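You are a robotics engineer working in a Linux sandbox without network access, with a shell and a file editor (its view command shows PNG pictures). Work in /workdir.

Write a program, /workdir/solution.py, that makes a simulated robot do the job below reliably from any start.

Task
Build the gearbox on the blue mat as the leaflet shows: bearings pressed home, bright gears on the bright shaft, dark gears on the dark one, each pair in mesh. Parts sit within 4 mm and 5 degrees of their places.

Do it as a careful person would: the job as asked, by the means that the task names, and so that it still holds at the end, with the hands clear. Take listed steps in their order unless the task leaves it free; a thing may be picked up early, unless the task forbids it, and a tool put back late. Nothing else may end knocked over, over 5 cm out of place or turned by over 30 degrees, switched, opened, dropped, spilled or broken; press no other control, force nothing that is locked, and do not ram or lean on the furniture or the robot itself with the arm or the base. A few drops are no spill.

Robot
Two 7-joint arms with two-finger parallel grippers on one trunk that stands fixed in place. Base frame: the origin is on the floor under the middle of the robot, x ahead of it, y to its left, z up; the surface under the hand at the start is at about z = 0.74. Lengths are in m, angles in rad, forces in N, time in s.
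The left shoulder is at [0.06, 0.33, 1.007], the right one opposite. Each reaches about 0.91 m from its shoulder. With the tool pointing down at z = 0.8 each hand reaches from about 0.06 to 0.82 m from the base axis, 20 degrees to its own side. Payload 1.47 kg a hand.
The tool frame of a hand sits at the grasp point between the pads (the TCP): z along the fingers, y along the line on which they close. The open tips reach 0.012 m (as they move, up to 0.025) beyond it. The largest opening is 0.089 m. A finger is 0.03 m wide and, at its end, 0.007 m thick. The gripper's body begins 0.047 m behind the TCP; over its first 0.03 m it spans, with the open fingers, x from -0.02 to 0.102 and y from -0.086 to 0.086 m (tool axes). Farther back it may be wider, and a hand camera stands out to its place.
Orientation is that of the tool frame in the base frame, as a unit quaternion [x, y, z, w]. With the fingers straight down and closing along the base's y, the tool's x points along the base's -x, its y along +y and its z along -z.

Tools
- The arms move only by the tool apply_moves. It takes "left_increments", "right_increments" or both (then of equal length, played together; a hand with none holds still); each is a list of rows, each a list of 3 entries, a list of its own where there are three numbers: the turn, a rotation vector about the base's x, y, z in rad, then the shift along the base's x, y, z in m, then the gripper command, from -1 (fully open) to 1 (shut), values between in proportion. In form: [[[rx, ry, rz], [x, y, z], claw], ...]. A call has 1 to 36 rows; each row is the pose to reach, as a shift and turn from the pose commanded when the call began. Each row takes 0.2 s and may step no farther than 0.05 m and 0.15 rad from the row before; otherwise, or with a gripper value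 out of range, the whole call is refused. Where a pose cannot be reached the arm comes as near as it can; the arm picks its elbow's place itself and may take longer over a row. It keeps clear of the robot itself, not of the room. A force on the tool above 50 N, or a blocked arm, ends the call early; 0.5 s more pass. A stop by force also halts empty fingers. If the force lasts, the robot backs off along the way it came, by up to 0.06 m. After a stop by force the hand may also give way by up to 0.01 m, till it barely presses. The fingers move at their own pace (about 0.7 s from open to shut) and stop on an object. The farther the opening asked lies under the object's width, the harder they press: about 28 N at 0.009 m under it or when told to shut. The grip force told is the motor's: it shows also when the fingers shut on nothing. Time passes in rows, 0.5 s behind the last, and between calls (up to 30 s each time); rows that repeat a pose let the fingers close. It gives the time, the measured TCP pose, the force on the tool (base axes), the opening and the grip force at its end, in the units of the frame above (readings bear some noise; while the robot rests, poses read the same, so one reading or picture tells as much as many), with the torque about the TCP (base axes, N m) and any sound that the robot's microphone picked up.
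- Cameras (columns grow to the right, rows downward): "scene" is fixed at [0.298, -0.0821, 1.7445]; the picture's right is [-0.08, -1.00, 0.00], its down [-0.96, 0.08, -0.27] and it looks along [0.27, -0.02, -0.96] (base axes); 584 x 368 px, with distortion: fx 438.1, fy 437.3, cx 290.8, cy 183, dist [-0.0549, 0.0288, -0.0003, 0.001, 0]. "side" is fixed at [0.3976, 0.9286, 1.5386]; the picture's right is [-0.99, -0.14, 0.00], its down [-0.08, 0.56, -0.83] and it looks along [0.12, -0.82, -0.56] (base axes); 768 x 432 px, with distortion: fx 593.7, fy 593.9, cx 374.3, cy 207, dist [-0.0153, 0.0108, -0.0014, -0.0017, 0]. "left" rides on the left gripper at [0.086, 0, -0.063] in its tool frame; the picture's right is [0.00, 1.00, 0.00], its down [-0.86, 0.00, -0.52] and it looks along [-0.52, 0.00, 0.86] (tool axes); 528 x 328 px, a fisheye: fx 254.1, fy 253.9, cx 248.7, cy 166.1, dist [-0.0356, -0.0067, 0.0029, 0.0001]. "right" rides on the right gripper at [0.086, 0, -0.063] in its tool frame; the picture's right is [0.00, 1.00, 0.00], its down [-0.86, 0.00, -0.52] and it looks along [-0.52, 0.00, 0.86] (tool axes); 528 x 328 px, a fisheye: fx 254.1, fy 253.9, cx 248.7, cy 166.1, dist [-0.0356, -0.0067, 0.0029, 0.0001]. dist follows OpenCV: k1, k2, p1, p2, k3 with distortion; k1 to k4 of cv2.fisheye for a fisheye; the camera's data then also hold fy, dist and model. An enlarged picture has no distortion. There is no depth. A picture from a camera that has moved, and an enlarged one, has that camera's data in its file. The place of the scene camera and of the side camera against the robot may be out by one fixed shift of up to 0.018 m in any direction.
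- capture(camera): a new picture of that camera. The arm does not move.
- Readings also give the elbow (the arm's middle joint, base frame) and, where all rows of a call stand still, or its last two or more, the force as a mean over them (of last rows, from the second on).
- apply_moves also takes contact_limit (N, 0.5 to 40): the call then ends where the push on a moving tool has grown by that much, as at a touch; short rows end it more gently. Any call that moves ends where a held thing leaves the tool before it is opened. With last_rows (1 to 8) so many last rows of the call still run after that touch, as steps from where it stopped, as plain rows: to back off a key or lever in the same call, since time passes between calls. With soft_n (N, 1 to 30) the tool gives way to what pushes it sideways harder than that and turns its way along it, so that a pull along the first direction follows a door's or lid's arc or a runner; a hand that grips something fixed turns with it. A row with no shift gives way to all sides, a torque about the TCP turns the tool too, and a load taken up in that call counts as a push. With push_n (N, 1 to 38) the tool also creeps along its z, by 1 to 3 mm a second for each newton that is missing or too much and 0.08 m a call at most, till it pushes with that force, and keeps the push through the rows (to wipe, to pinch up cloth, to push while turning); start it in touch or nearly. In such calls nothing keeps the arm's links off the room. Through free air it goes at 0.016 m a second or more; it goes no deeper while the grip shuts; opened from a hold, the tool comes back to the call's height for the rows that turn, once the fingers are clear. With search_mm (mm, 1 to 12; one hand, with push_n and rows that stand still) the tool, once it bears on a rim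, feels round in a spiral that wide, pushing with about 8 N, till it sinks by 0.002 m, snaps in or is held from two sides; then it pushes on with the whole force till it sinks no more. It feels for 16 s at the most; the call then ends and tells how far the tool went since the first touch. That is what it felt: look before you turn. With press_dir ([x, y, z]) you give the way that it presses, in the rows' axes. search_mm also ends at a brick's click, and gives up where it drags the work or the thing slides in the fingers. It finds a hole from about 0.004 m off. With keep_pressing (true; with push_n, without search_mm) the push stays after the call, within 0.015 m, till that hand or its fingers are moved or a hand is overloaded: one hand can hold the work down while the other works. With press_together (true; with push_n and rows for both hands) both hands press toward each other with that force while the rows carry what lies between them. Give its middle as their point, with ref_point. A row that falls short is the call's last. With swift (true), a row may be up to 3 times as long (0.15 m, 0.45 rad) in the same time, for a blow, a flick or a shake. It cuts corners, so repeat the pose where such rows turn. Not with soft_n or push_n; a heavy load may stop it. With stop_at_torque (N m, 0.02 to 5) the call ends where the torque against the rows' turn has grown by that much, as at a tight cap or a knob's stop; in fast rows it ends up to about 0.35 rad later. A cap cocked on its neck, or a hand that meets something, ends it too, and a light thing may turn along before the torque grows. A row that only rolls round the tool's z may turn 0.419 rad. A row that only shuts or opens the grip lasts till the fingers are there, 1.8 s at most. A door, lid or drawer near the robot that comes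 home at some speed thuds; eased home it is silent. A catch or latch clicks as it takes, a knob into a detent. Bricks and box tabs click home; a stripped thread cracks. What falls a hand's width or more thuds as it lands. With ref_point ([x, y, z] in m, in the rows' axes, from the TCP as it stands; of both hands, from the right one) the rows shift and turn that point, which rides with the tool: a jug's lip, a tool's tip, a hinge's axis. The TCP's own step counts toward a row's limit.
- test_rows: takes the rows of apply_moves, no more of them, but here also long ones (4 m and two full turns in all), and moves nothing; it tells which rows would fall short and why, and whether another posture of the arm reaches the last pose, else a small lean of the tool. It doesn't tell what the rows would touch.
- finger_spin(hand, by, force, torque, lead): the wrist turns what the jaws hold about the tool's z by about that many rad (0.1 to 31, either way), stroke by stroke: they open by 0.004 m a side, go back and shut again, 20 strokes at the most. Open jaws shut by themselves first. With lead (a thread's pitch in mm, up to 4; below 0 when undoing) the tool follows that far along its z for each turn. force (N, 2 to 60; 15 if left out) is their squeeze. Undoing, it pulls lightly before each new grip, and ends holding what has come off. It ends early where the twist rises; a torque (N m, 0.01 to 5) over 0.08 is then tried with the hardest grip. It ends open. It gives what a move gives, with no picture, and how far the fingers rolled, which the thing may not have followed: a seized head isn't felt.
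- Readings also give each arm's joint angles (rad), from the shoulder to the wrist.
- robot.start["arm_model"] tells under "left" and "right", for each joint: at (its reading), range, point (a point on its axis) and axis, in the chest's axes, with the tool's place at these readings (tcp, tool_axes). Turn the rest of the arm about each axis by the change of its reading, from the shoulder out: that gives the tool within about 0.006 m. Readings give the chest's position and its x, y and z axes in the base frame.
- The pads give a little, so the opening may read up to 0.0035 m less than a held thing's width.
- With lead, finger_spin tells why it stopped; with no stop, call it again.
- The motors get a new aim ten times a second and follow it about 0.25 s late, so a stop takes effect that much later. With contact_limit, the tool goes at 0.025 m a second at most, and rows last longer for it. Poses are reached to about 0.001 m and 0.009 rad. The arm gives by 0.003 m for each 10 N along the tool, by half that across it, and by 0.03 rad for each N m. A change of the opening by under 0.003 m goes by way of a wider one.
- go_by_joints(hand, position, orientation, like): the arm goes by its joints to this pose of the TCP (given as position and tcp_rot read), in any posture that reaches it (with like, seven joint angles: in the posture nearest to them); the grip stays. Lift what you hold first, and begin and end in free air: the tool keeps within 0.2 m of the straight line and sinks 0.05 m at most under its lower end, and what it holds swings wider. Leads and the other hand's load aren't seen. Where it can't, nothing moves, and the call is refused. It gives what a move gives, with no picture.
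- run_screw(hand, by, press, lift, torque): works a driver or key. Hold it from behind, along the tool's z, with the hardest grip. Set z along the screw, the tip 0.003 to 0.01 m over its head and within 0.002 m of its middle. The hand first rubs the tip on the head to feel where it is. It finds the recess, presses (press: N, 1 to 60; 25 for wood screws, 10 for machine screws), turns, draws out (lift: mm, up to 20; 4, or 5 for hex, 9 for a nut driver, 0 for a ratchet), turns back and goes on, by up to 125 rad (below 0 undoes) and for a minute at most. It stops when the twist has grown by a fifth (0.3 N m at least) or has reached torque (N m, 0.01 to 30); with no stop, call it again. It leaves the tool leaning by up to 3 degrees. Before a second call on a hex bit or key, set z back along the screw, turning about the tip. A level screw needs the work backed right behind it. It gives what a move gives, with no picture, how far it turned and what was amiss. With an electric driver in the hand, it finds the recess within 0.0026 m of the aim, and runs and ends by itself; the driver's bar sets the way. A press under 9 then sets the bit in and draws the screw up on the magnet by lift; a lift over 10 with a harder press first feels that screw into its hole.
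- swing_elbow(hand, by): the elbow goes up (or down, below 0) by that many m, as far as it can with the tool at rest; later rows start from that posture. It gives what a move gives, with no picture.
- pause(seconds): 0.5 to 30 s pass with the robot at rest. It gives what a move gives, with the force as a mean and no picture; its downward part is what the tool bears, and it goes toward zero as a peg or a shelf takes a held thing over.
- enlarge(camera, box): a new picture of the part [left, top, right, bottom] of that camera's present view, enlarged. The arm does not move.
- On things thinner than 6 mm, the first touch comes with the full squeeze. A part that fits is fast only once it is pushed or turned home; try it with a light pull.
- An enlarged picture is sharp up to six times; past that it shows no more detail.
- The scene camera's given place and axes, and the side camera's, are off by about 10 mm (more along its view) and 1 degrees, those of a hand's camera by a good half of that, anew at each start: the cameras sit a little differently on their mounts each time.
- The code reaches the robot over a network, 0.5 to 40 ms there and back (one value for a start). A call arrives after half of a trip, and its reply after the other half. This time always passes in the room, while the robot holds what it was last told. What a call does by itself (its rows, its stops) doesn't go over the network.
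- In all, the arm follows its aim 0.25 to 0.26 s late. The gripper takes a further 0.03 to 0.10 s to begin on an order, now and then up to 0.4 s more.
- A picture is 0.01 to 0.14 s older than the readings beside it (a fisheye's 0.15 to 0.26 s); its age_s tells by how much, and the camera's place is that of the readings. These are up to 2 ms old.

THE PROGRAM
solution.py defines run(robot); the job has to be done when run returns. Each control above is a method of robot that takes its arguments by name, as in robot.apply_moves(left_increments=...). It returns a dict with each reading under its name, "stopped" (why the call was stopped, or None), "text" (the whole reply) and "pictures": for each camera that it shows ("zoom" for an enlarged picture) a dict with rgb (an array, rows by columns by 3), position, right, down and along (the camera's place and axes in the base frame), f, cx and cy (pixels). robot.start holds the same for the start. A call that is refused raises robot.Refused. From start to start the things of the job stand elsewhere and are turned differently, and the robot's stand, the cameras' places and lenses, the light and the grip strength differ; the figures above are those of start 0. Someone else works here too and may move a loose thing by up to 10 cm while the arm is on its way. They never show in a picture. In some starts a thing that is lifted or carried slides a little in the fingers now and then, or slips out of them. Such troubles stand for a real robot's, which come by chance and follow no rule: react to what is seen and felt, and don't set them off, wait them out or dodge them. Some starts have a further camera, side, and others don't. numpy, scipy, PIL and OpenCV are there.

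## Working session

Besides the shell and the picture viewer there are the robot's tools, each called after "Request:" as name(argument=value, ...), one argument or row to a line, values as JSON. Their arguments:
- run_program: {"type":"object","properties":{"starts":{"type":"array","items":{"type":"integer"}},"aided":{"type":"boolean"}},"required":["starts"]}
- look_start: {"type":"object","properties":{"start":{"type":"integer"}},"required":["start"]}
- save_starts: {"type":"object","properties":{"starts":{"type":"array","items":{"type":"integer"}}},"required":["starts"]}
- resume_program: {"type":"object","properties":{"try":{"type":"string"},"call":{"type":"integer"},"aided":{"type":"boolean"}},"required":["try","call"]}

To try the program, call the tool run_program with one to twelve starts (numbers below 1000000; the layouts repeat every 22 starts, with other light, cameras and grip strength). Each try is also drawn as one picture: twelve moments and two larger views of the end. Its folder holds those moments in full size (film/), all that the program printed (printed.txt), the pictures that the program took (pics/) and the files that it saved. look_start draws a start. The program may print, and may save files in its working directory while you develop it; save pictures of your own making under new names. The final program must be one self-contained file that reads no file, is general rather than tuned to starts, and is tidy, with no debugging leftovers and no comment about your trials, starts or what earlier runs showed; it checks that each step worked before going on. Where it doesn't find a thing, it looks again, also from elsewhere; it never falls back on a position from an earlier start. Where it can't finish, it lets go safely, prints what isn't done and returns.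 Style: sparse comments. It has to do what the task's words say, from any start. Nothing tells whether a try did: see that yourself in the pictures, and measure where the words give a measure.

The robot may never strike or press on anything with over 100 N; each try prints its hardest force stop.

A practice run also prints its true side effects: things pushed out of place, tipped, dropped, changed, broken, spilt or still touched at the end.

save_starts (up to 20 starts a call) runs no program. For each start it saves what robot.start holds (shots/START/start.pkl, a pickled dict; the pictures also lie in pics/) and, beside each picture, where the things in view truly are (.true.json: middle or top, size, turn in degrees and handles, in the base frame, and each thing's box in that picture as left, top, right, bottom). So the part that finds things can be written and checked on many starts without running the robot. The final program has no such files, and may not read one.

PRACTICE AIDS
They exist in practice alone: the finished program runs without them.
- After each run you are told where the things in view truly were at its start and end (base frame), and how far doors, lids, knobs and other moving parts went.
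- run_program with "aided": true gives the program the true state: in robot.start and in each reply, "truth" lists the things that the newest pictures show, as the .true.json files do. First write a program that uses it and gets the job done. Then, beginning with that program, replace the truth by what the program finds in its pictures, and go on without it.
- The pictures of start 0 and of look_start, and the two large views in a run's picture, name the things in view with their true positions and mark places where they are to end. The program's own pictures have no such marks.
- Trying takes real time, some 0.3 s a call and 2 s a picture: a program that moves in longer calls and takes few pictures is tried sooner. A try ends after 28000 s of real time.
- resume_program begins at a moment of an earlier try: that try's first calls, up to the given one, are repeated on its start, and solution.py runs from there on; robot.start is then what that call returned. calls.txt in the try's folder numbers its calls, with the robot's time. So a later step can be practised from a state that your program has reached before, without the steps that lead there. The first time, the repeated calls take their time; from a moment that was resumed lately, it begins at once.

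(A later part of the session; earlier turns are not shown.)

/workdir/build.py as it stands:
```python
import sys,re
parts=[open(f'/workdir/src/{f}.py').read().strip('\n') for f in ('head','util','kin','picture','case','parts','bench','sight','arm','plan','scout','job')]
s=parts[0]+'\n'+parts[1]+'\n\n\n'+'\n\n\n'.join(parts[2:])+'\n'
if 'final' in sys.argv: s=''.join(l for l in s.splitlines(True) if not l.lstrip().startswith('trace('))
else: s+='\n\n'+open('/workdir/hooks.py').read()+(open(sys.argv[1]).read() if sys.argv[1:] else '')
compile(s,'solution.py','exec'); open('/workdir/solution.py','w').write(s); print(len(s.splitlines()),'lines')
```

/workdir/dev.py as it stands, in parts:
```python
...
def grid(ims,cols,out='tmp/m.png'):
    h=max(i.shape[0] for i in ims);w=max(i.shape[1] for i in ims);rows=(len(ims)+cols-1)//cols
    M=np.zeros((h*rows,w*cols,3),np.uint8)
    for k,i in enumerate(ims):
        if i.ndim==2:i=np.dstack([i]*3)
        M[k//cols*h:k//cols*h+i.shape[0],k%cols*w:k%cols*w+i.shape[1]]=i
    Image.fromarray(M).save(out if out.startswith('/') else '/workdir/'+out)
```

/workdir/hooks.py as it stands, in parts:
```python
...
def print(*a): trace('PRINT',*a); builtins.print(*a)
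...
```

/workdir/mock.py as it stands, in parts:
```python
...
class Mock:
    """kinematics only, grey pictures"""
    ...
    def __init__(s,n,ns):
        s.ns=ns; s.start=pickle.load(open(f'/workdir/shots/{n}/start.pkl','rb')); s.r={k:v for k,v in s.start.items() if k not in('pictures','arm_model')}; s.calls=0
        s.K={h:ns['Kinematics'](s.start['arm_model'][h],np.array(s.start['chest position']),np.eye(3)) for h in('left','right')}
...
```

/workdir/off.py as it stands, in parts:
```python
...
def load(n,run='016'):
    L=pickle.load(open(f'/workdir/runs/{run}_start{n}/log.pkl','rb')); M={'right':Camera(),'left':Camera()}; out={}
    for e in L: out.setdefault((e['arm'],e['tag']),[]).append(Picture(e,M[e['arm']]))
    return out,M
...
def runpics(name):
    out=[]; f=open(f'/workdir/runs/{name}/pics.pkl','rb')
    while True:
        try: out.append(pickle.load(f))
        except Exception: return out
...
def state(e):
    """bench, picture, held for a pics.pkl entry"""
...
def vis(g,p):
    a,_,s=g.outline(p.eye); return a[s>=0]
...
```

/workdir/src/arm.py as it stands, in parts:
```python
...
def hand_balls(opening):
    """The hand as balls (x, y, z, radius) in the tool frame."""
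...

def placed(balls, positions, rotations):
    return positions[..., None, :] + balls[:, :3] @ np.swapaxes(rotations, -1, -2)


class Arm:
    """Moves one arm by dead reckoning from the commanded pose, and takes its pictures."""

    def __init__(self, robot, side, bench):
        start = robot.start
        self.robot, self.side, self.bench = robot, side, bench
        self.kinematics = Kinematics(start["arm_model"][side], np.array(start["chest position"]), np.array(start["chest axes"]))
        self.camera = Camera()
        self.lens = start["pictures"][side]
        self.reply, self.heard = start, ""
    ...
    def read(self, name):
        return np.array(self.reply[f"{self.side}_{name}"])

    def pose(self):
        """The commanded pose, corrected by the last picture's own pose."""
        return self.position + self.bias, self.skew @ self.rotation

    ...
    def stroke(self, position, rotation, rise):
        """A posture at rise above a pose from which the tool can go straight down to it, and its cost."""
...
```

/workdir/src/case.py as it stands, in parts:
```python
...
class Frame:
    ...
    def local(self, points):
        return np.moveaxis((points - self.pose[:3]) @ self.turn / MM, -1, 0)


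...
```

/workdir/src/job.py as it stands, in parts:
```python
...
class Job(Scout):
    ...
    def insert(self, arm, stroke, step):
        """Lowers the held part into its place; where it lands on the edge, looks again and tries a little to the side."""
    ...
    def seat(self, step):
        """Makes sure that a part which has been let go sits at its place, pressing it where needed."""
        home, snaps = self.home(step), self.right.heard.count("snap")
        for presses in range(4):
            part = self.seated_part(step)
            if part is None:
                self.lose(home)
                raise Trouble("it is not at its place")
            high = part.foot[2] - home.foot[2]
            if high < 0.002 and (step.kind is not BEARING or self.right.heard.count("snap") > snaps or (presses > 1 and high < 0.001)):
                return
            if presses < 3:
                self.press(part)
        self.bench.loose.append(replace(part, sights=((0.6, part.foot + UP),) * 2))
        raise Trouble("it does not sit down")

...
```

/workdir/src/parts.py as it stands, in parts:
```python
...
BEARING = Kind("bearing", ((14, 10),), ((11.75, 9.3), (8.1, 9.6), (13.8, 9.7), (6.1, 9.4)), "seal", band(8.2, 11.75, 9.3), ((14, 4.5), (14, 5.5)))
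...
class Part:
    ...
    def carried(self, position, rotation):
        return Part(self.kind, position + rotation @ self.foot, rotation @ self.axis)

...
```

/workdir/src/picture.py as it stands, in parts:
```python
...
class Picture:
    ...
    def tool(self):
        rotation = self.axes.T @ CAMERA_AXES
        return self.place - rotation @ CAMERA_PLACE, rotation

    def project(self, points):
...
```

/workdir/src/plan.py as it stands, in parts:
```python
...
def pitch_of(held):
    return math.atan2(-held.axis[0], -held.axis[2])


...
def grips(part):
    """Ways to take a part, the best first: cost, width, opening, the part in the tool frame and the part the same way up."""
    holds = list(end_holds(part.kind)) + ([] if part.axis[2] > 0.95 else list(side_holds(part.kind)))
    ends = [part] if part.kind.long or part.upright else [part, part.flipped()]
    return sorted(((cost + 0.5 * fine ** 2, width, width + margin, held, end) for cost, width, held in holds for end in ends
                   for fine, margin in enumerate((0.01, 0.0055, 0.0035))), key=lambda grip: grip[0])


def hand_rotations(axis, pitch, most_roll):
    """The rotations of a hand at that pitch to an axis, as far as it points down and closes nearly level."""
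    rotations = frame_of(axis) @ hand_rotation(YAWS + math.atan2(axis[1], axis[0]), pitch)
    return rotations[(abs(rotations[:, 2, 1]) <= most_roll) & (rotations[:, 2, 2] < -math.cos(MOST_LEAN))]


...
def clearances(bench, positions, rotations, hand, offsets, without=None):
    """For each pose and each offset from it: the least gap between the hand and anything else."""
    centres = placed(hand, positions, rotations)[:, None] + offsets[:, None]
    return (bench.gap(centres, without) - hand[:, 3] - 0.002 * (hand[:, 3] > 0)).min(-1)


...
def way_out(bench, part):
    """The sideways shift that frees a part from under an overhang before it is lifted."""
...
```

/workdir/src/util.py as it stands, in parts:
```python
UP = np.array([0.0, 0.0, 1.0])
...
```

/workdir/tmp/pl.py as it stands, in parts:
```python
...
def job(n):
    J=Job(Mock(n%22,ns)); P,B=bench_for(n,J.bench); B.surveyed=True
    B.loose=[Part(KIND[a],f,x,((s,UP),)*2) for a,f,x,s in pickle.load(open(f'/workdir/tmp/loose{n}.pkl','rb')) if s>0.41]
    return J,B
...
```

View /workdir/tmp/m.png

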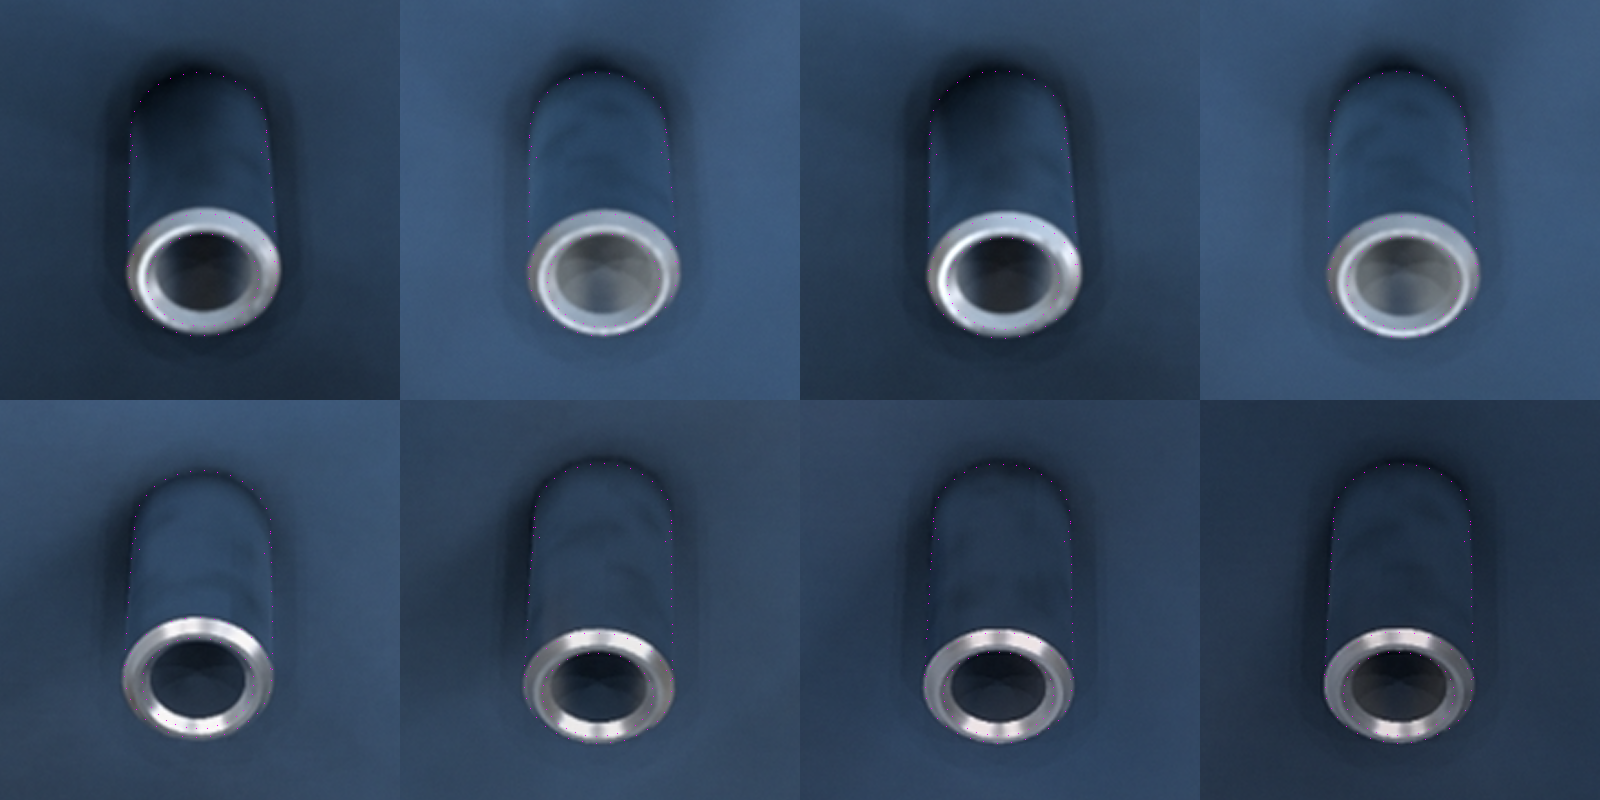

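```bash
cd /workdir && python - <<'E'
s=open('/workdir/src/job.py').read()
a='''            if high < 0.002 and (step.kind is not BEARING or self.right.heard.count("snap") > snaps or (presses > 1 and high < 0.001)):'''
b='''            if high < 0.0025 and (step.kind is not BEARING or self.right.heard.count("snap") > snaps or (presses > 1 and high < 0.001)):'''
assert a in s; open('/workdir/src/job.py','w').write(s.replace(a,b))
E
python build.py
```

```text
2194 lines
```

Request:
run_program(
  starts=[0,3,7,9,14,2],
  aided=true,
)

```text
start 0: the program ran to its end; ended at 968 s after 490 calls; force stops 0; side effects: none; picture: runs/026_start0/film.png
truly, at the start (base frame, m): long bright shaft middle [0.724, -0.315, 0.796], turned -92.0 degrees; dark shaft middle [0.722, -0.361, 0.791], turned -92.0 degrees; short yellow-plated spindle middle [0.824, -0.385, 0.771], turned -159.0 degrees; shift drum middle [0.421, -0.263, 0.782], turned 140.0 degrees; bronze thrust collar middle [0.656, -0.006, 0.744], turned 32.0 degrees; bronze thrust collar middle [0.435, -0.187, 0.744], turned -73.0 degrees; hollow dowel middle [0.505, -0.277, 0.75], turned 101.0 degrees; bright red-ringed gear middle [0.511, -0.155, 0.746], turned 157.0 degrees; dark red-ringed gear middle [0.576, 0.212, 0.746], turned 47.0 degrees; bright yellow-ringed gear middle [0.444, 0.063, 0.746], turned 79.0 degrees; dark yellow-ringed gear middle [0.765, 0.156, 0.746], turned 63.0 degrees; bright green-ringed gear middle [0.552, 0.11, 0.746], turned 88.0 degrees; dark green-ringed gear middle [0.722, 0.039, 0.746], turned -107.0 degrees; bright blue-ringed gear middle [0.483, 0.196, 0.746], turned 162.0 degrees; dark blue-ringed gear middle [0.571, 0.016, 0.746], turned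 -3.0 degrees; white-ringed kick pinion middle [0.356, -0.061, 0.746], turned 1.0 degrees
truly, at the end (base frame, m): long bright shaft middle [0.604, -0.13, 0.813], turned -93.0 degrees; dark shaft middle [0.604, -0.17, 0.808], turned -92.0 degrees; short yellow-plated spindle middle [0.631, -0.209, 0.793], turned -129.0 degrees; shift drum middle [0.654, -0.145, 0.804], turned 118.0 degrees; bronze thrust collar middle [0.604, -0.13, 0.837], turned 31.0 degrees; bronze thrust collar middle [0.604, -0.169, 0.837], turned -73.0 degrees; hollow dowel middle [0.563, -0.106, 0.795], turned 101.0 degrees; bright red-ringed gear middle [0.604, -0.13, 0.791], turned 109.0 degrees; dark red-ringed gear middle [0.604, -0.169, 0.791], turned 130.0 degrees; bright yellow-ringed gear middle [0.604, -0.13, 0.803], turned 60.0 degrees; dark yellow-ringed gear middle [0.604, -0.169, 0.803], turned 94.0 degrees; bright green-ringed gear middle [0.604, -0.13, 0.815], turned 84.0 degrees; dark green-ringed gear middle [0.604, -0.169, 0.815], turned 134.0 degrees; bright blue-ringed gear middle [0.604, -0.13, 0.827], turned 167.0 degrees; dark blue-ringed gear middle [0.604, -0.17, 0.827], turned -47.0 degrees; white-ringed kick pinion middle [0.631, -0.208, 0.791], turned -45.0 degrees
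The dowel: there is no room to take hold of it.
The dowel: there is no room to take hold of it.
The dowel: there is no room to take hold of it.
The dowel: there is no room to take hold of it.
The dowel: there is no room to take hold of it.
The dowel: there is no room to take hold of it.
The dowel: there is no room to take hold of it.
The dowel: there is no room to take hold of it.
The dowel: there is no room to take hold of it.
The dowel: there is no room to take hold of it.
Stopped: the dowel could not be fitted. Not fitted: dowel.

start 3: the program ran to its end; ended at 923 s after 630 calls; force stops 0; side effects: none; picture: runs/026_start3/film.png
truly, at the start (base frame, m): long bright shaft middle [0.773, -0.248, 0.796], turned -90.0 degrees; dark shaft middle [0.773, -0.294, 0.791], turned -90.0 degrees; short yellow-plated spindle middle [0.514, -0.39, 0.771], turned 167.0 degrees; shift drum middle [0.643, -0.4, 0.782], turned -4.0 degrees; bronze thrust collar middle [0.59, -0.252, 0.744], turned 116.0 degrees; hollow dowel middle [0.667, -0.341, 0.75], turned 138.0 degrees; bronze thrust collar middle [0.662, -0.246, 0.744], turned 9.0 degrees; hollow dowel middle [0.386, -0.158, 0.75], turned 178.0 degrees; bright red-ringed gear middle [0.726, 0.134, 0.746], turned -52.0 degrees; dark red-ringed gear middle [0.491, 0.171, 0.746], turned -8.0 degrees; bright yellow-ringed gear middle [0.758, 0.06, 0.746], turned 104.0 degrees; dark yellow-ringed gear middle [0.874, 0.205, 0.746], turned -7.0 degrees; bright green-ringed gear middle [0.618, 0.167, 0.746], turned 171.0 degrees; dark green-ringed gear middle [0.573, 0.083, 0.746], turned -154.0 degrees; bright blue-ringed gear middle [0.486, -0.136, 0.746], turned 33.0 degrees; dark blue-ringed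 gear middle [0.653, 0.079, 0.746], turned -32.0 degrees
truly, at the end (base frame, m): long bright shaft middle [0.654, -0.08, 0.813], turned -74.0 degrees; dark shaft middle [0.654, -0.12, 0.808], turned -92.0 degrees; short yellow-plated spindle middle [0.681, -0.159, 0.793], turned -164.0 degrees; shift drum middle [0.704, -0.095, 0.804], turned 71.0 degrees; bronze thrust collar middle [0.654, -0.12, 0.837], turned 117.0 degrees; hollow dowel middle [0.613, -0.056, 0.795], turned -177.0 degrees; bronze thrust collar middle [0.654, -0.08, 0.837], turned 8.0 degrees; hollow dowel middle [0.709, -0.18, 0.795], turned 178.0 degrees; bright red-ringed gear middle [0.654, -0.08, 0.791], turned -156.0 degrees; dark red-ringed gear middle [0.654, -0.12, 0.791], turned -39.0 degrees; bright yellow-ringed gear middle [0.654, -0.08, 0.803], turned -9.0 degrees; dark yellow-ringed gear middle [0.654, -0.12, 0.803], turned -7.0 degrees; bright green-ringed gear middle [0.654, -0.08, 0.815], turned -168.0 degrees; dark green-ringed gear middle [0.654, -0.12, 0.815], turned -139.0 degrees; bright blue-ringed gear middle [0.654, -0.08, 0.827], turned 2.0 degrees; dark blue-ringed gear middle [0.654, -0.12, 0.827], turned -23.0 degrees
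The dowel: it would not go in.
The gearbox is built.

start 7: the program ran to its end; ended at 801 s after 507 calls; force stops 0; side effects: none; picture: runs/026_start7/film.png
truly, at the start (base frame, m): long bright shaft middle [0.721, -0.239, 0.796], turned -88.0 degrees; dark shaft middle [0.723, -0.285, 0.791], turned -88.0 degrees; short yellow-plated spindle middle [0.476, -0.324, 0.771], turned -77.0 degrees; shift drum middle [0.706, -0.45, 0.782], turned 137.0 degrees; bronze thrust collar middle [0.515, -0.204, 0.744], turned 132.0 degrees; hollow dowel middle [0.553, -0.424, 0.75], turned 173.0 degrees; bronze thrust collar middle [0.471, -0.247, 0.744], turned 102.0 degrees; hollow dowel middle [0.591, -0.205, 0.75], turned 70.0 degrees; bright red-ringed gear middle [0.748, 0.196, 0.746], turned 102.0 degrees; dark red-ringed gear middle [0.404, 0.085, 0.746], turned -90.0 degrees; bright yellow-ringed gear middle [0.429, 0.195, 0.746], turned 41.0 degrees; dark yellow-ringed gear middle [0.572, 0.151, 0.746], turned -170.0 degrees; bright green-ringed gear middle [0.726, 0.278, 0.746], turned 27.0 degrees; dark green-ringed gear middle [0.466, -0.028, 0.746], turned 45.0 degrees; bright blue-ringed gear middle [0.668, 0.141, 0.746], turned -149.0 degrees; dark blue-ringed gear middle [0.586, 0.077, 0.746], turned -123.0 degrees
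truly, at the end (base frame, m): long bright shaft middle [0.604, -0.08, 0.813], turned -87.0 degrees; dark shaft middle [0.604, -0.12, 0.808], turned -86.0 degrees; short yellow-plated spindle middle [0.631, -0.158, 0.793], turned -76.0 degrees; shift drum middle [0.654, -0.095, 0.804], turned -4.0 degrees; bronze thrust collar middle [0.604, -0.08, 0.837], turned 130.0 degrees; hollow dowel middle [0.659, -0.18, 0.795], turned -171.0 degrees; bronze thrust collar middle [0.604, -0.119, 0.837], turned 117.0 degrees; hollow dowel middle [0.563, -0.056, 0.795], turned 48.0 degrees; bright red-ringed gear middle [0.604, -0.08, 0.791], turned 105.0 degrees; dark red-ringed gear middle [0.604, -0.12, 0.791], turned -55.0 degrees; bright yellow-ringed gear middle [0.604, -0.08, 0.803], turned 38.0 degrees; dark yellow-ringed gear middle [0.604, -0.119, 0.803], turned -169.0 degrees; bright green-ringed gear middle [0.604, -0.08, 0.815], turned 37.0 degrees; dark green-ringed gear middle [0.604, -0.119, 0.815], turned 83.0 degrees; bright blue-ringed gear middle [0.604, -0.08, 0.827], turned -107.0 degrees; dark blue-ringed gear middle [0.604, -0.12, 0.827], turned -154.0 degrees
The gearbox is built.

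start 9: the program ran to its end; ended at 838 s after 462 calls; force stops 0; side effects: none; picture: runs/026_start9/film.png
truly, at the start (base frame, m): long bright shaft middle [0.721, -0.241, 0.796], turned -86.0 degrees; dark shaft middle [0.724, -0.287, 0.791], turned -86.0 degrees; short yellow-plated spindle middle [0.43, -0.389, 0.771], turned -164.0 degrees; shift drum middle [0.478, -0.097, 0.756], turned -127.0 degrees; bronze thrust collar middle [0.801, -0.379, 0.744], turned -7.0 degrees; hollow dowel middle [0.73, -0.018, 0.75], turned 25.0 degrees; bronze thrust collar middle [0.476, -0.264, 0.744], turned -169.0 degrees; hollow dowel middle [0.471, -0.347, 0.75], turned 3.0 degrees; bright red-ringed gear middle [0.493, -0.193, 0.746], turned 64.0 degrees; dark red-ringed gear middle [0.451, 0.231, 0.746], turned 9.0 degrees; bright yellow-ringed gear middle [0.828, 0.177, 0.746], turned -6.0 degrees; dark yellow-ringed gear middle [0.588, 0.176, 0.746], turned -101.0 degrees; bright green-ringed gear middle [0.644, 0.261, 0.746], turned -96.0 degrees; dark green-ringed gear middle [0.574, -0.255, 0.746], turned 29.0 degrees; bright blue-ringed gear middle [0.413, -0.082, 0.746], turned 169.0 degrees; dark blue-ringed gear middle [0.454, 0.001, 0.746], turned 104.0 degrees
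truly, at the end (base frame, m): long bright shaft middle [0.604, -0.08, 0.813], turned -86.0 degrees; dark shaft middle [0.604, -0.12, 0.808], turned -86.0 degrees; short yellow-plated spindle middle [0.632, -0.158, 0.793], turned -162.0 degrees; shift drum middle [0.654, -0.095, 0.804], turned 167.0 degrees; bronze thrust collar middle [0.604, -0.12, 0.837], turned -22.0 degrees; hollow dowel middle [0.563, -0.056, 0.795], turned 22.0 degrees; bronze thrust collar middle [0.604, -0.08, 0.837], turned -169.0 degrees; hollow dowel middle [0.659, -0.18, 0.795], turned 3.0 degrees; bright red-ringed gear middle [0.604, -0.079, 0.791], turned 67.0 degrees; dark red-ringed gear middle [0.604, -0.119, 0.791], turned 6.0 degrees; bright yellow-ringed gear middle [0.604, -0.08, 0.803], turned -12.0 degrees; dark yellow-ringed gear middle [0.604, -0.12, 0.803], turned -56.0 degrees; bright green-ringed gear middle [0.604, -0.08, 0.815], turned 128.0 degrees; dark green-ringed gear middle [0.604, -0.12, 0.815], turned 66.0 degrees; bright blue-ringed gear middle [0.604, -0.08, 0.827], turned -169.0 degrees; dark blue-ringed gear middle [0.604, -0.12, 0.827], turned 171.0 degrees
The bearing: the right arm was stopped on its way: stopped (right hand): the held thing left the tool; the commanded pose is now the measured one.
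The gearbox is built.

start 14: the program ran to its end; ended at 1212 s after 484 calls; force stops 0; side effects: none; picture: runs/026_start14/film.png
truly, at the start (base frame, m): long bright shaft middle [0.703, -0.273, 0.796], turned -87.0 degrees; dark shaft middle [0.705, -0.319, 0.791], turned -87.0 degrees; short yellow-plated spindle middle [0.668, -0.422, 0.781], turned -165.0 degrees; shift drum middle [0.583, -0.267, 0.782], turned 179.0 degrees; bronze thrust collar middle [0.599, -0.336, 0.744], turned 90.0 degrees; hollow dowel middle [0.512, -0.103, 0.75], turned 18.0 degrees; bronze thrust collar middle [0.754, -0.48, 0.744], turned -113.0 degrees; hollow dowel middle [0.512, -0.242, 0.75], turned -144.0 degrees; bright red-ringed gear middle [0.697, 0.081, 0.746], turned -148.0 degrees; dark red-ringed gear middle [0.439, -0.052, 0.746], turned 115.0 degrees; bright yellow-ringed gear middle [0.717, 0.023, 0.746], turned -96.0 degrees; dark yellow-ringed gear middle [0.786, 0.23, 0.746], turned 107.0 degrees; bright green-ringed gear middle [0.559, 0.058, 0.746], turned 61.0 degrees; dark green-ringed gear middle [0.664, 0.22, 0.746], turned 78.0 degrees; bright blue-ringed gear middle [0.398, -0.146, 0.746], turned 153.0 degrees; dark blue-ringed gear middle [0.445, 0.124, 0.746], turned 171.0 degrees
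truly, at the end (base frame, m): long bright shaft middle [0.604, -0.13, 0.813], turned -86.0 degrees; dark shaft middle [0.604, -0.17, 0.808], turned -86.0 degrees; short yellow-plated spindle middle [0.631, -0.209, 0.793], turned -157.0 degrees; shift drum middle [0.583, -0.267, 0.782], turned 179.0 degrees; bronze thrust collar middle [0.599, -0.336, 0.744], turned 90.0 degrees; hollow dowel middle [0.512, -0.103, 0.75], turned 18.0 degrees; bronze thrust collar middle [0.754, -0.48, 0.744], turned -113.0 degrees; hollow dowel middle [0.512, -0.242, 0.75], turned -144.0 degrees; bright red-ringed gear middle [0.604, -0.13, 0.791], turned -122.0 degrees; dark red-ringed gear middle [0.604, -0.169, 0.791], turned 121.0 degrees; bright yellow-ringed gear middle [0.604, -0.13, 0.803], turned -59.0 degrees; dark yellow-ringed gear middle [0.786, 0.23, 0.746], turned 107.0 degrees; bright green-ringed gear middle [0.559, 0.058, 0.746], turned 61.0 degrees; dark green-ringed gear middle [0.664, 0.22, 0.746], turned 78.0 degrees; bright blue-ringed gear middle [0.398, -0.146, 0.746], turned 153.0 degrees; dark blue-ringed gear middle [0.445, 0.124, 0.746], turned 171.0 degrees
The dark yellow gear: there is no room to take hold of it.
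The dark yellow gear: there is no room to take hold of it.
The dark yellow gear: there is no room to take hold of it.
The dark yellow gear: there is no room to take hold of it.
The dark yellow gear: it was not found.
The dark yellow gear: it was not found.
The dark yellow gear: it was not found.
The dark yellow gear: it was not found.
The dark yellow gear: it was not found.
The dark yellow gear: it was not found.
Stopped: the dark yellow gear could not be fitted. Not fitted: dark yellow gear, bright green gear, dark green gear, bright blue gear, dark blue gear, collar, collar, shift drum, dowel, dowel.

start 2: the program ran to its end; ended at 746 s after 475 calls; force stops 0; side effects: none; picture: runs/026_start2/film.png
truly, at the start (base frame, m): long bright shaft middle [0.695, -0.263, 0.796], turned -87.0 degrees; dark shaft middle [0.698, -0.309, 0.791], turned -87.0 degrees; short yellow-plated spindle middle [0.592, -0.308, 0.771], turned 147.0 degrees; shift drum middle [0.432, -0.276, 0.782], turned 69.0 degrees; bronze thrust collar middle [0.717, -0.142, 0.744], turned 18.0 degrees; hollow dowel middle [0.567, 0.002, 0.75], turned -21.0 degrees; bronze thrust collar middle [0.574, -0.258, 0.744], turned 139.0 degrees; hollow dowel middle [0.726, -0.051, 0.75], turned -99.0 degrees; bright red-ringed gear middle [0.389, 0.042, 0.746], turned 31.0 degrees; dark red-ringed gear middle [0.473, -0.034, 0.746], turned 34.0 degrees; bright yellow-ringed gear middle [0.578, 0.063, 0.746], turned -74.0 degrees; dark yellow-ringed gear middle [0.64, 0.171, 0.746], turned -119.0 degrees; bright green-ringed gear middle [0.727, 0.154, 0.746], turned 5.0 degrees; dark green-ringed gear middle [0.66, 0.011, 0.746], turned -175.0 degrees; bright blue-ringed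 gear middle [0.401, -0.149, 0.746], turned 149.0 degrees; dark blue-ringed gear middle [0.349, 0.132, 0.746], turned 65.0 degrees
truly, at the end (base frame, m): long bright shaft middle [0.604, -0.13, 0.813], turned -87.0 degrees; dark shaft middle [0.604, -0.169, 0.808], turned -88.0 degrees; short yellow-plated spindle middle [0.631, -0.208, 0.793], turned 148.0 degrees; shift drum middle [0.654, -0.145, 0.804], turned 68.0 degrees; bronze thrust collar middle [0.604, -0.17, 0.837], turned 11.0 degrees; hollow dowel middle [0.563, -0.106, 0.795], turned -23.0 degrees; bronze thrust collar middle [0.604, -0.13, 0.837], turned 139.0 degrees; hollow dowel middle [0.659, -0.23, 0.795], turned -39.0 degrees; bright red-ringed gear middle [0.604, -0.129, 0.791], turned 38.0 degrees; dark red-ringed gear middle [0.604, -0.169, 0.791], turned 42.0 degrees; bright yellow-ringed gear middle [0.604, -0.13, 0.803], turned -78.0 degrees; dark yellow-ringed gear middle [0.605, -0.17, 0.803], turned -96.0 degrees; bright green-ringed gear middle [0.604, -0.13, 0.815], turned -126.0 degrees; dark green-ringed gear middle [0.604, -0.169, 0.815], turned -173.0 degrees; bright blue-ringed gear middle [0.604, -0.13, 0.827], turned 147.0 degrees; dark blue-ringed gear middle [0.605, -0.17, 0.827], turned 13.0 degrees
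The bright yellow gear: the right arm was stopped on its way: stopped (right hand): the held thing left the tool; the commanded pose is now the measured one.
The gearbox is built.
```

```bash
cd /workdir; for s in 0 2 3 7 9 14; do tail -1 runs/026_start$s/log.txt; done; echo; grep -v " joints \|case offset" runs/026_start0/log.txt | grep -A14 "STEP dowel 0" | tail -22 | cut -c1-260; echo; grep -v " joints \|case offset" runs/026_start14/log.txt | grep -A12 "STEP dark yellow gear 0" | cut -c1-360
```

```text
968s #490 p181 END real 1663.53 cpu 360.00 MB 382
746s #475 p169 END real 1310.29 cpu 110.56 MB 393
923s #630 p240 END real 1659.73 cpu 116.86 MB 257
801s #504 p171 END real 1326.60 cpu 117.27 MB 266
838s #460 p162 END real 1495.85 cpu 223.12 MB 405
1212s #484 p194 END real 2220.63 cpu 626.67 MB 395

634s #391 p136 plan dowel@[ 504.7 -276.5  750. ] s0.63x7 right c0.0 [c0.0 yaw3.40 p-0.00 o20 d0.0] [c0.0 yaw3.40 p-0.00 o14 d0.0] held[ 0.  0. 36.] p0.00 out[0. 0.] to [ 562. -106.  785.] t0.00
638s #394 p137 hover dowel@[ 505.  -276.6  750.3] s0.70x1 [ 0.29 -0.06  0.25]
642s #396 p137 gripped 10.00 10.00 [-0.7  0.1  0.4] [ 0.11  0.27  0.01  2.33 -0.    0.54 -0.14]
642s #397 p138 held [ 1.14  0.   -0.44] look 0.57 [-0.13 -0.13 -0.55] 0.09
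645s #400 p139 load 0.57 0.58 0.58 [-0.24 -0.04  0.28] -0.02
652s #403 p140 lowered False 0.00 [-0.27  0.24 -0.1 ] [ 0.11 -0.16  0.11]
655s #406 p141 above dowel@[ 562.4 -105.3  795.3] s0.46x1 [-0.04  0.33  0.3 ]
655s #406 p141 STEP dowel 0
657s #408 p142 loose dowel(752,-324)0.71
657s #408 p142 plan dowel@[ 752.  -323.9  750. ] s0.71x7 None
657s #408 p142 PRINT The dowel: there is no room to take hold of it.
657s #408 p142 STEP dowel 1
682s #410 p143 loose dowel(752,-324)0.71
690s #416 p146 examined dowel@[ 752.1 -323.6  750. ] s0.71x8 -> dowel@[ 752.  -323.7  750. ] s0.76x3 dowel@[ 751.9 -323.7  750. ] s0.72x2
690s #416 p146 plan dowel@[ 752.  -323.7  750. ] s0.76x3 None
690s #416 p146 PRINT The dowel: there is no room to take hold of it.
690s #416 p146 STEP dowel 2
690s #416 p146 plan dowel@[ 752.  -323.7  750. ] s0.76x3 None
690s #416 p146 PRINT The dowel: there is no room to take hold of it.
690s #416 p146 STEP dowel 3
690s #416 p146 plan dowel@[ 752.  -323.7  750. ] s0.76x3 None
690s #416 p146 PRINT The dowel: there is no room to take hold of it.

380s #218 p77 STEP dark yellow gear 0
386s #221 p78 loose dowel(512,-242)0.68 dowel(512,-102)0.69 collar(600,-336)0.96 shiftdrum(583,-266)0.63 bblue(398,-146)0.84 bgreen(559,58)0.70 collar(754,-480)0.97 dgreen(664,220)0.87 dblue(445,124)0.52 dyellow(787,229)0.84
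386s #221 p78 plan dyellow@[786.5 229.  746.3] s0.84x2 None
386s #221 p78 PRINT The dark yellow gear: there is no room to take hold of it.
386s #221 p78 STEP dark yellow gear 1
391s #223 p79 loose dowel(512,-242)0.68 dowel(512,-102)0.69 collar(600,-336)0.96 shiftdrum(583,-266)0.63 bblue(398,-146)0.84 bgreen(559,58)0.70 collar(754,-480)0.97 dgreen(664,220)0.87 dblue(445,124)0.52 dyellow(786,229)0.83
396s #229 p82 examined dyellow@[785.7 228.6 746.3] s0.83x3 -> dyellow@[786.1 228.5 746.3] s0.76x3 dyellow@[786.7 229.2 745.2] s0.88x3
396s #229 p82 plan dyellow@[786.7 229.2 745.2] s0.88x3 None
396s #229 p82 PRINT The dark yellow gear: there is no room to take hold of it.
396s #229 p82 STEP dark yellow gear 2
396s #229 p82 plan dyellow@[786.7 229.2 745.2] s0.88x3 None
396s #229 p82 PRINT The dark yellow gear: there is no room to take hold of it.
396s #229 p82 STEP dark yellow gear 3
```

```bash
cd /workdir && cat > tmp/v.py <<'E'
import sys; sys.path.insert(0,'/workdir')
from off import *
ims=[]
for a in sys.argv[1:]:
    if 'start' in a: E=runpics(a); continue
    i=int(a); B,p,h=state(E[i-1]); k=520/p.rgb.shape[1]; im=cv2.resize(p.rgb,None,fx=k,fy=k,interpolation=cv2.INTER_AREA)
    def dr(g,col):
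        for q in (p.project(vis(g,p))+.5)*k:
            if 0<q[0]<im.shape[1]-1 and 0<q[1]<im.shape[0]-1: im[int(q[1]),int(q[0])]=col
    if h: dr(h.carried(*p.tool()),(255,0,255))
    for g in B.loose: dr(g,(0,255,255))
    cv2.putText(im,f'p{i}',(4,16),0,0.6,(255,255,0)); ims.append(im)
grid(ims,3)
E
timeout 200 python tmp/v.py 026_start0 142 144 145 026_start14 78 80 81
```

```text
(no output)
```

View /workdir/tmp/m.png

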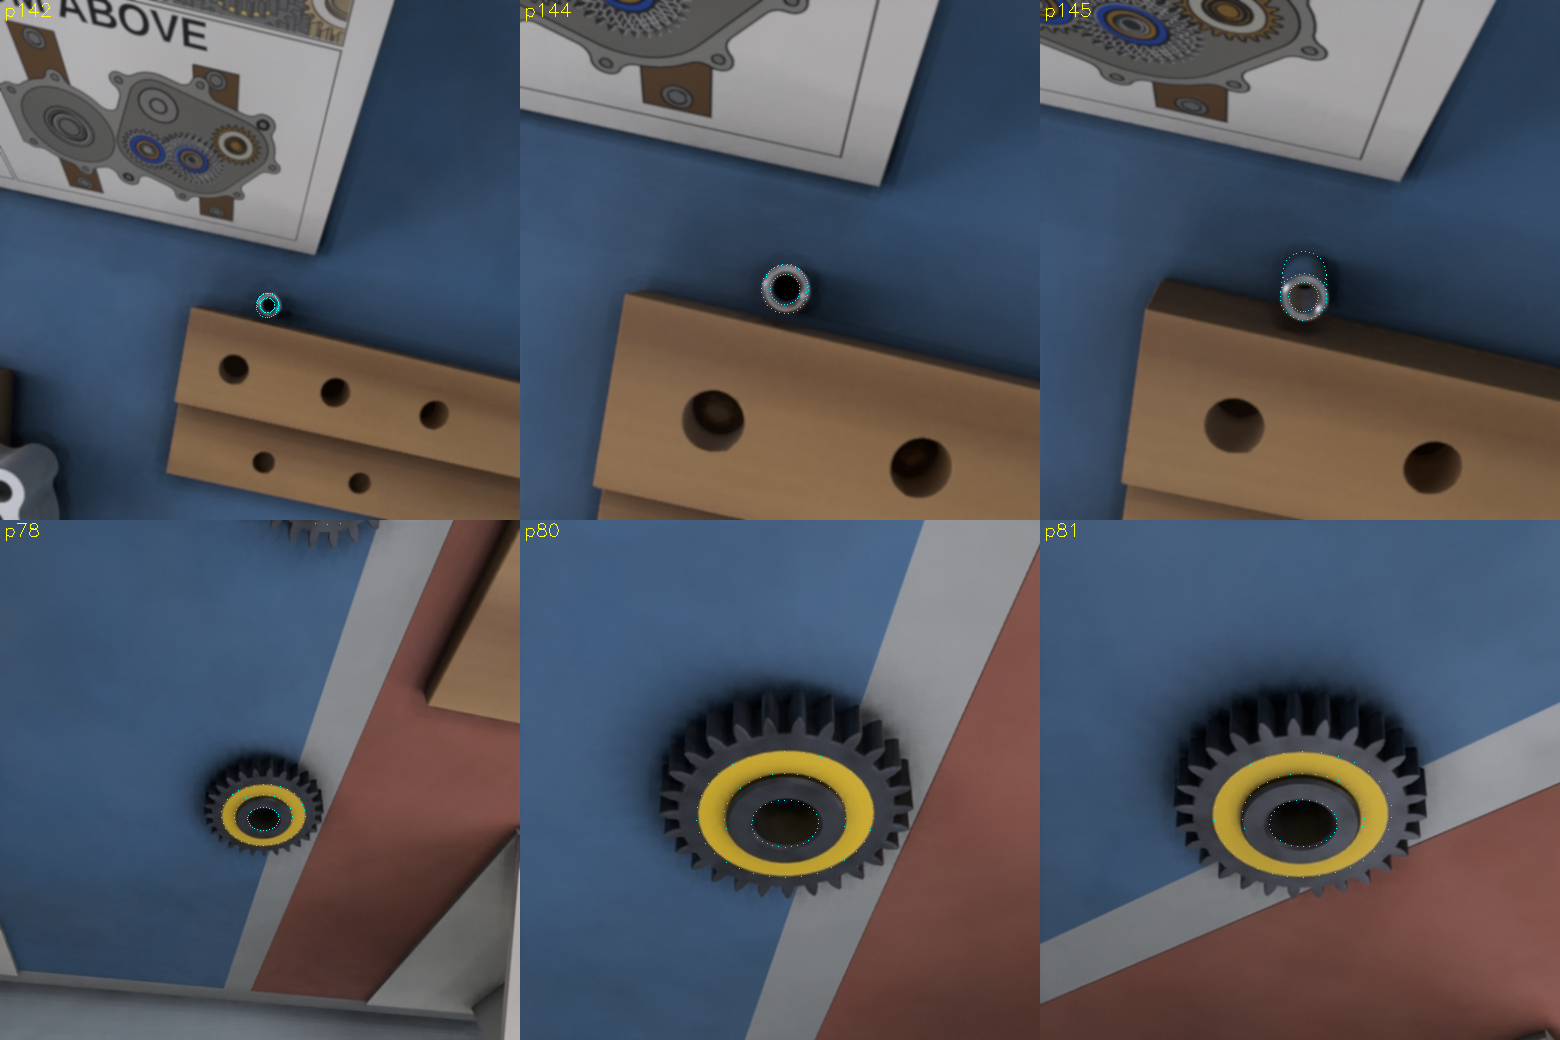

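View /workdir/shots/14/pics/000_scene.png

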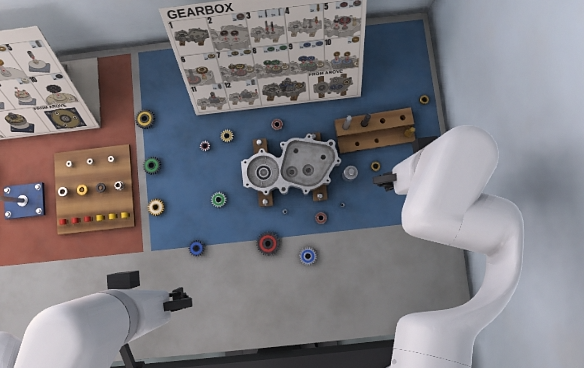

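```bash
cd /workdir && cat tmp/pl.py; cat > tmp/q.py <<'E'
import sys,time; sys.path.insert(0,'/workdir')
from off import *
from mock import Mock
E=runpics('026_start0'); B,p,h=state(E[143]); job=Job(Mock(0,ns)); job.bench=job.left.bench=job.right.bench=B
part=B.loose[0]; print(part.centre*1e3,B.rack.local(part.centre),B.leaflet.local(part.centre),B.rack.pose[3],way_out(B,part))
arm=job.right; path=np.array([0,0.005,0.018,0.032,0.05])[:,None]*UP; res=[]
for base,width,opening,held,end in grips(part):
    R=hand_rotations(end.axis,pitch_of(held),0.4); P=end.foot-R@held.foot; hand=np.concatenate([hand_balls(opening),hand_balls(width)[:42]])
    g=clearances(B,P,R,hand,path,part).min(1); i=g.argmax(); res.append((g[i],base,opening,pitch_of(held),held.foot*1e3,i,arm.stroke(P[i],R[i],0.05)[1]))
for r in sorted(res,key=lambda r:-r[0])[:12]: print(round(r[0]*1e3,1),*[np.round(x,3) for x in r[1:]])
E
timeout 300 python tmp/q.py
python - <<'E'
import json,glob,numpy as np
for n in range(22):
    T={}
    for f in glob.glob(f'/workdir/shots/{n}/pics/*.true.json'):
        for t in json.load(open(f))['things']: T[t['name'],tuple(np.round(t['centre'],2))]=t
    names=sorted({k[0] for k in T}); 
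    if n==0: print(names); print(list(T.values())[0])
    print(n,len(T),end='; ')
E
```

```text
exec(open('/workdir/off.py').read())
from mock import Mock
def sf(a): return f"[c{a.cost:.1f} y{math.atan2(-a.rotation[1,0],-a.rotation[0,0])%6.283:.1f} p{math.asin(-a.rotation[2,0]):.2f} d{a.drop*1e3:.0f}]"
def pf(pl,J,st): return 'NONE' if not pl else f"{pl.arm.side[0]}{'' if pl.part.kind==st.kind else ' OTHER'} {'relay t%.2f'%math.acos(pl.place.target.axis[2]) if pl.place.target.differs(J.home(st)) else ''} c{pl.cost:.1f} {sf(pl.pick)} {sf(pl.place)}"+(f" out{norm(pl.way_out)*1e3:.0f}" if pl.way_out.any() else '')
def job(n):
    J=Job(Mock(n%22,ns)); P,B=bench_for(n,J.bench); B.surveyed=True
    B.loose=[Part(KIND[a],f,x,((s,UP),)*2) for a,f,x,s in pickle.load(open(f'/workdir/tmp/loose{n}.pkl','rb')) if s>0.41]
    return J,B
if __name__=='__main__':
  for n in [int(a) for a in sys.argv[1:]]:
    J,B=job(n)
    for st in STEPS:
        ps=[p for p in B.loose if p.kind==st.kind]
        if ps:
            t=time.time(); pl=J.plan(ps[0],st); B.loose.remove(ps[0])
            print(short(ps[0]),(ps[0].foot[:2]*1e3).round(),pf(pl,J,st),round(time.time()-t,1))
        B.fitted.append(J.home(st))
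[ 752.09 -323.56  750.01] [49.98 63.8  10.  ] [ -25.64 -192.71   10.  ] -0.023497736008214372 [0. 0. 0.]
-0.1 2.384 0.014 -0.12 [ 6.68  0.   35.85] 0 inf
-0.1 2.684 0.014 -0.12 [ 6.32  0.   38.83] 0 inf
-0.1 0.884 0.016 -0.12 [ 6.68  0.   35.85] 0 inf
-0.1 1.184 0.016 -0.12 [ 6.32  0.   38.83] 0 inf
-0.2 0.384 0.02 -0.12 [ 6.68  0.   35.85] 0 inf
-0.2 0.684 0.02 -0.12 [ 6.32  0.   38.83] 0 inf
-0.3 2.384 0.014 0.0 [ 8.    0.   35.93] 0 0.909
-0.3 2.684 0.014 0.0 [ 8.    0.   38.93] 0 0.93
-0.4 0.884 0.016 0.0 [ 8.    0.   35.93] 0 0.909
-0.4 1.184 0.016 0.0 [ 8.    0.   38.93] 0 0.93
-0.4 0.384 0.02 0.0 [ 8.    0.   35.93] 0 0.909
-0.4 0.684 0.02 0.0 [ 8.    0.   38.93] 0 0.93
['bright blue-ringed gear', 'bright green-ringed gear', 'bright red-ringed gear', 'bright yellow-ringed gear', 'bronze thrust collar', 'dark blue-ringed gear', 'dark green-ringed gear', 'dark red-ringed gear', 'dark shaft', 'dark yellow-ringed gear', 'hollow dowel', 'long bright shaft', 'shift drum', 'short yellow-plated spindle', 'white-ringed kick pinion']
{'name': 'long bright shaft', 'centre': [0.724, -0.315, 0.796], 'size': [0.018, 0.018, 0.102], 'yaw': -92.0, 'tilt': 0, 'foot_top_z': [0.745, 0.847], 'box': [46, 219, 73, 254]}
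0 16; 1 16; 2 16; 3 16; 4 16; 5 16; 6 16; 7 16; 8 16; 9 16; 10 16; 11 16; 12 16; 13 16; 14 16; 15 16; 16 16; 17 16; 18 16; 19 16; 20 16; 21 16; 
```

```bash
cd /workdir && cat > tmp/q.py <<'E'
import sys,time; sys.path.insert(0,'/workdir')
from off import *
ims=[]
for n in range(22):
    S=pickle.load(open(f'/workdir/shots/{n}/start.pkl','rb')); d=S['pictures']['scene']
    R=np.array([d['right'],d['down'],d['along']]); K=np.array([[d['f'],0,d['cx']],[0,d.get('fy',d['f']),d['cy']],[0,0,1]])
    xs=np.arange(1.0,0.33,-0.0016); ys=np.arange(0.47,0.16,-0.0016); P=np.stack([*np.meshgrid(xs,ys,indexing='ij'),np.full((len(xs),len(ys)),0.74)],-1)
    px=cv2.projectPoints(((P-d['position'])@R.T).reshape(-1,3),np.zeros(3),np.zeros(3),K,np.array(d['dist'],float))[0].reshape(*P.shape[:2],2).astype(np.float32)
    im=cv2.remap(d['rgb'],px,None,cv2.INTER_CUBIC); cv2.putText(im,str(n),(4,16),0,0.6,(255,255,0)); ims.append(im)
grid(ims,8)
E
timeout 300 python tmp/q.py
```

```text
(no output)
```

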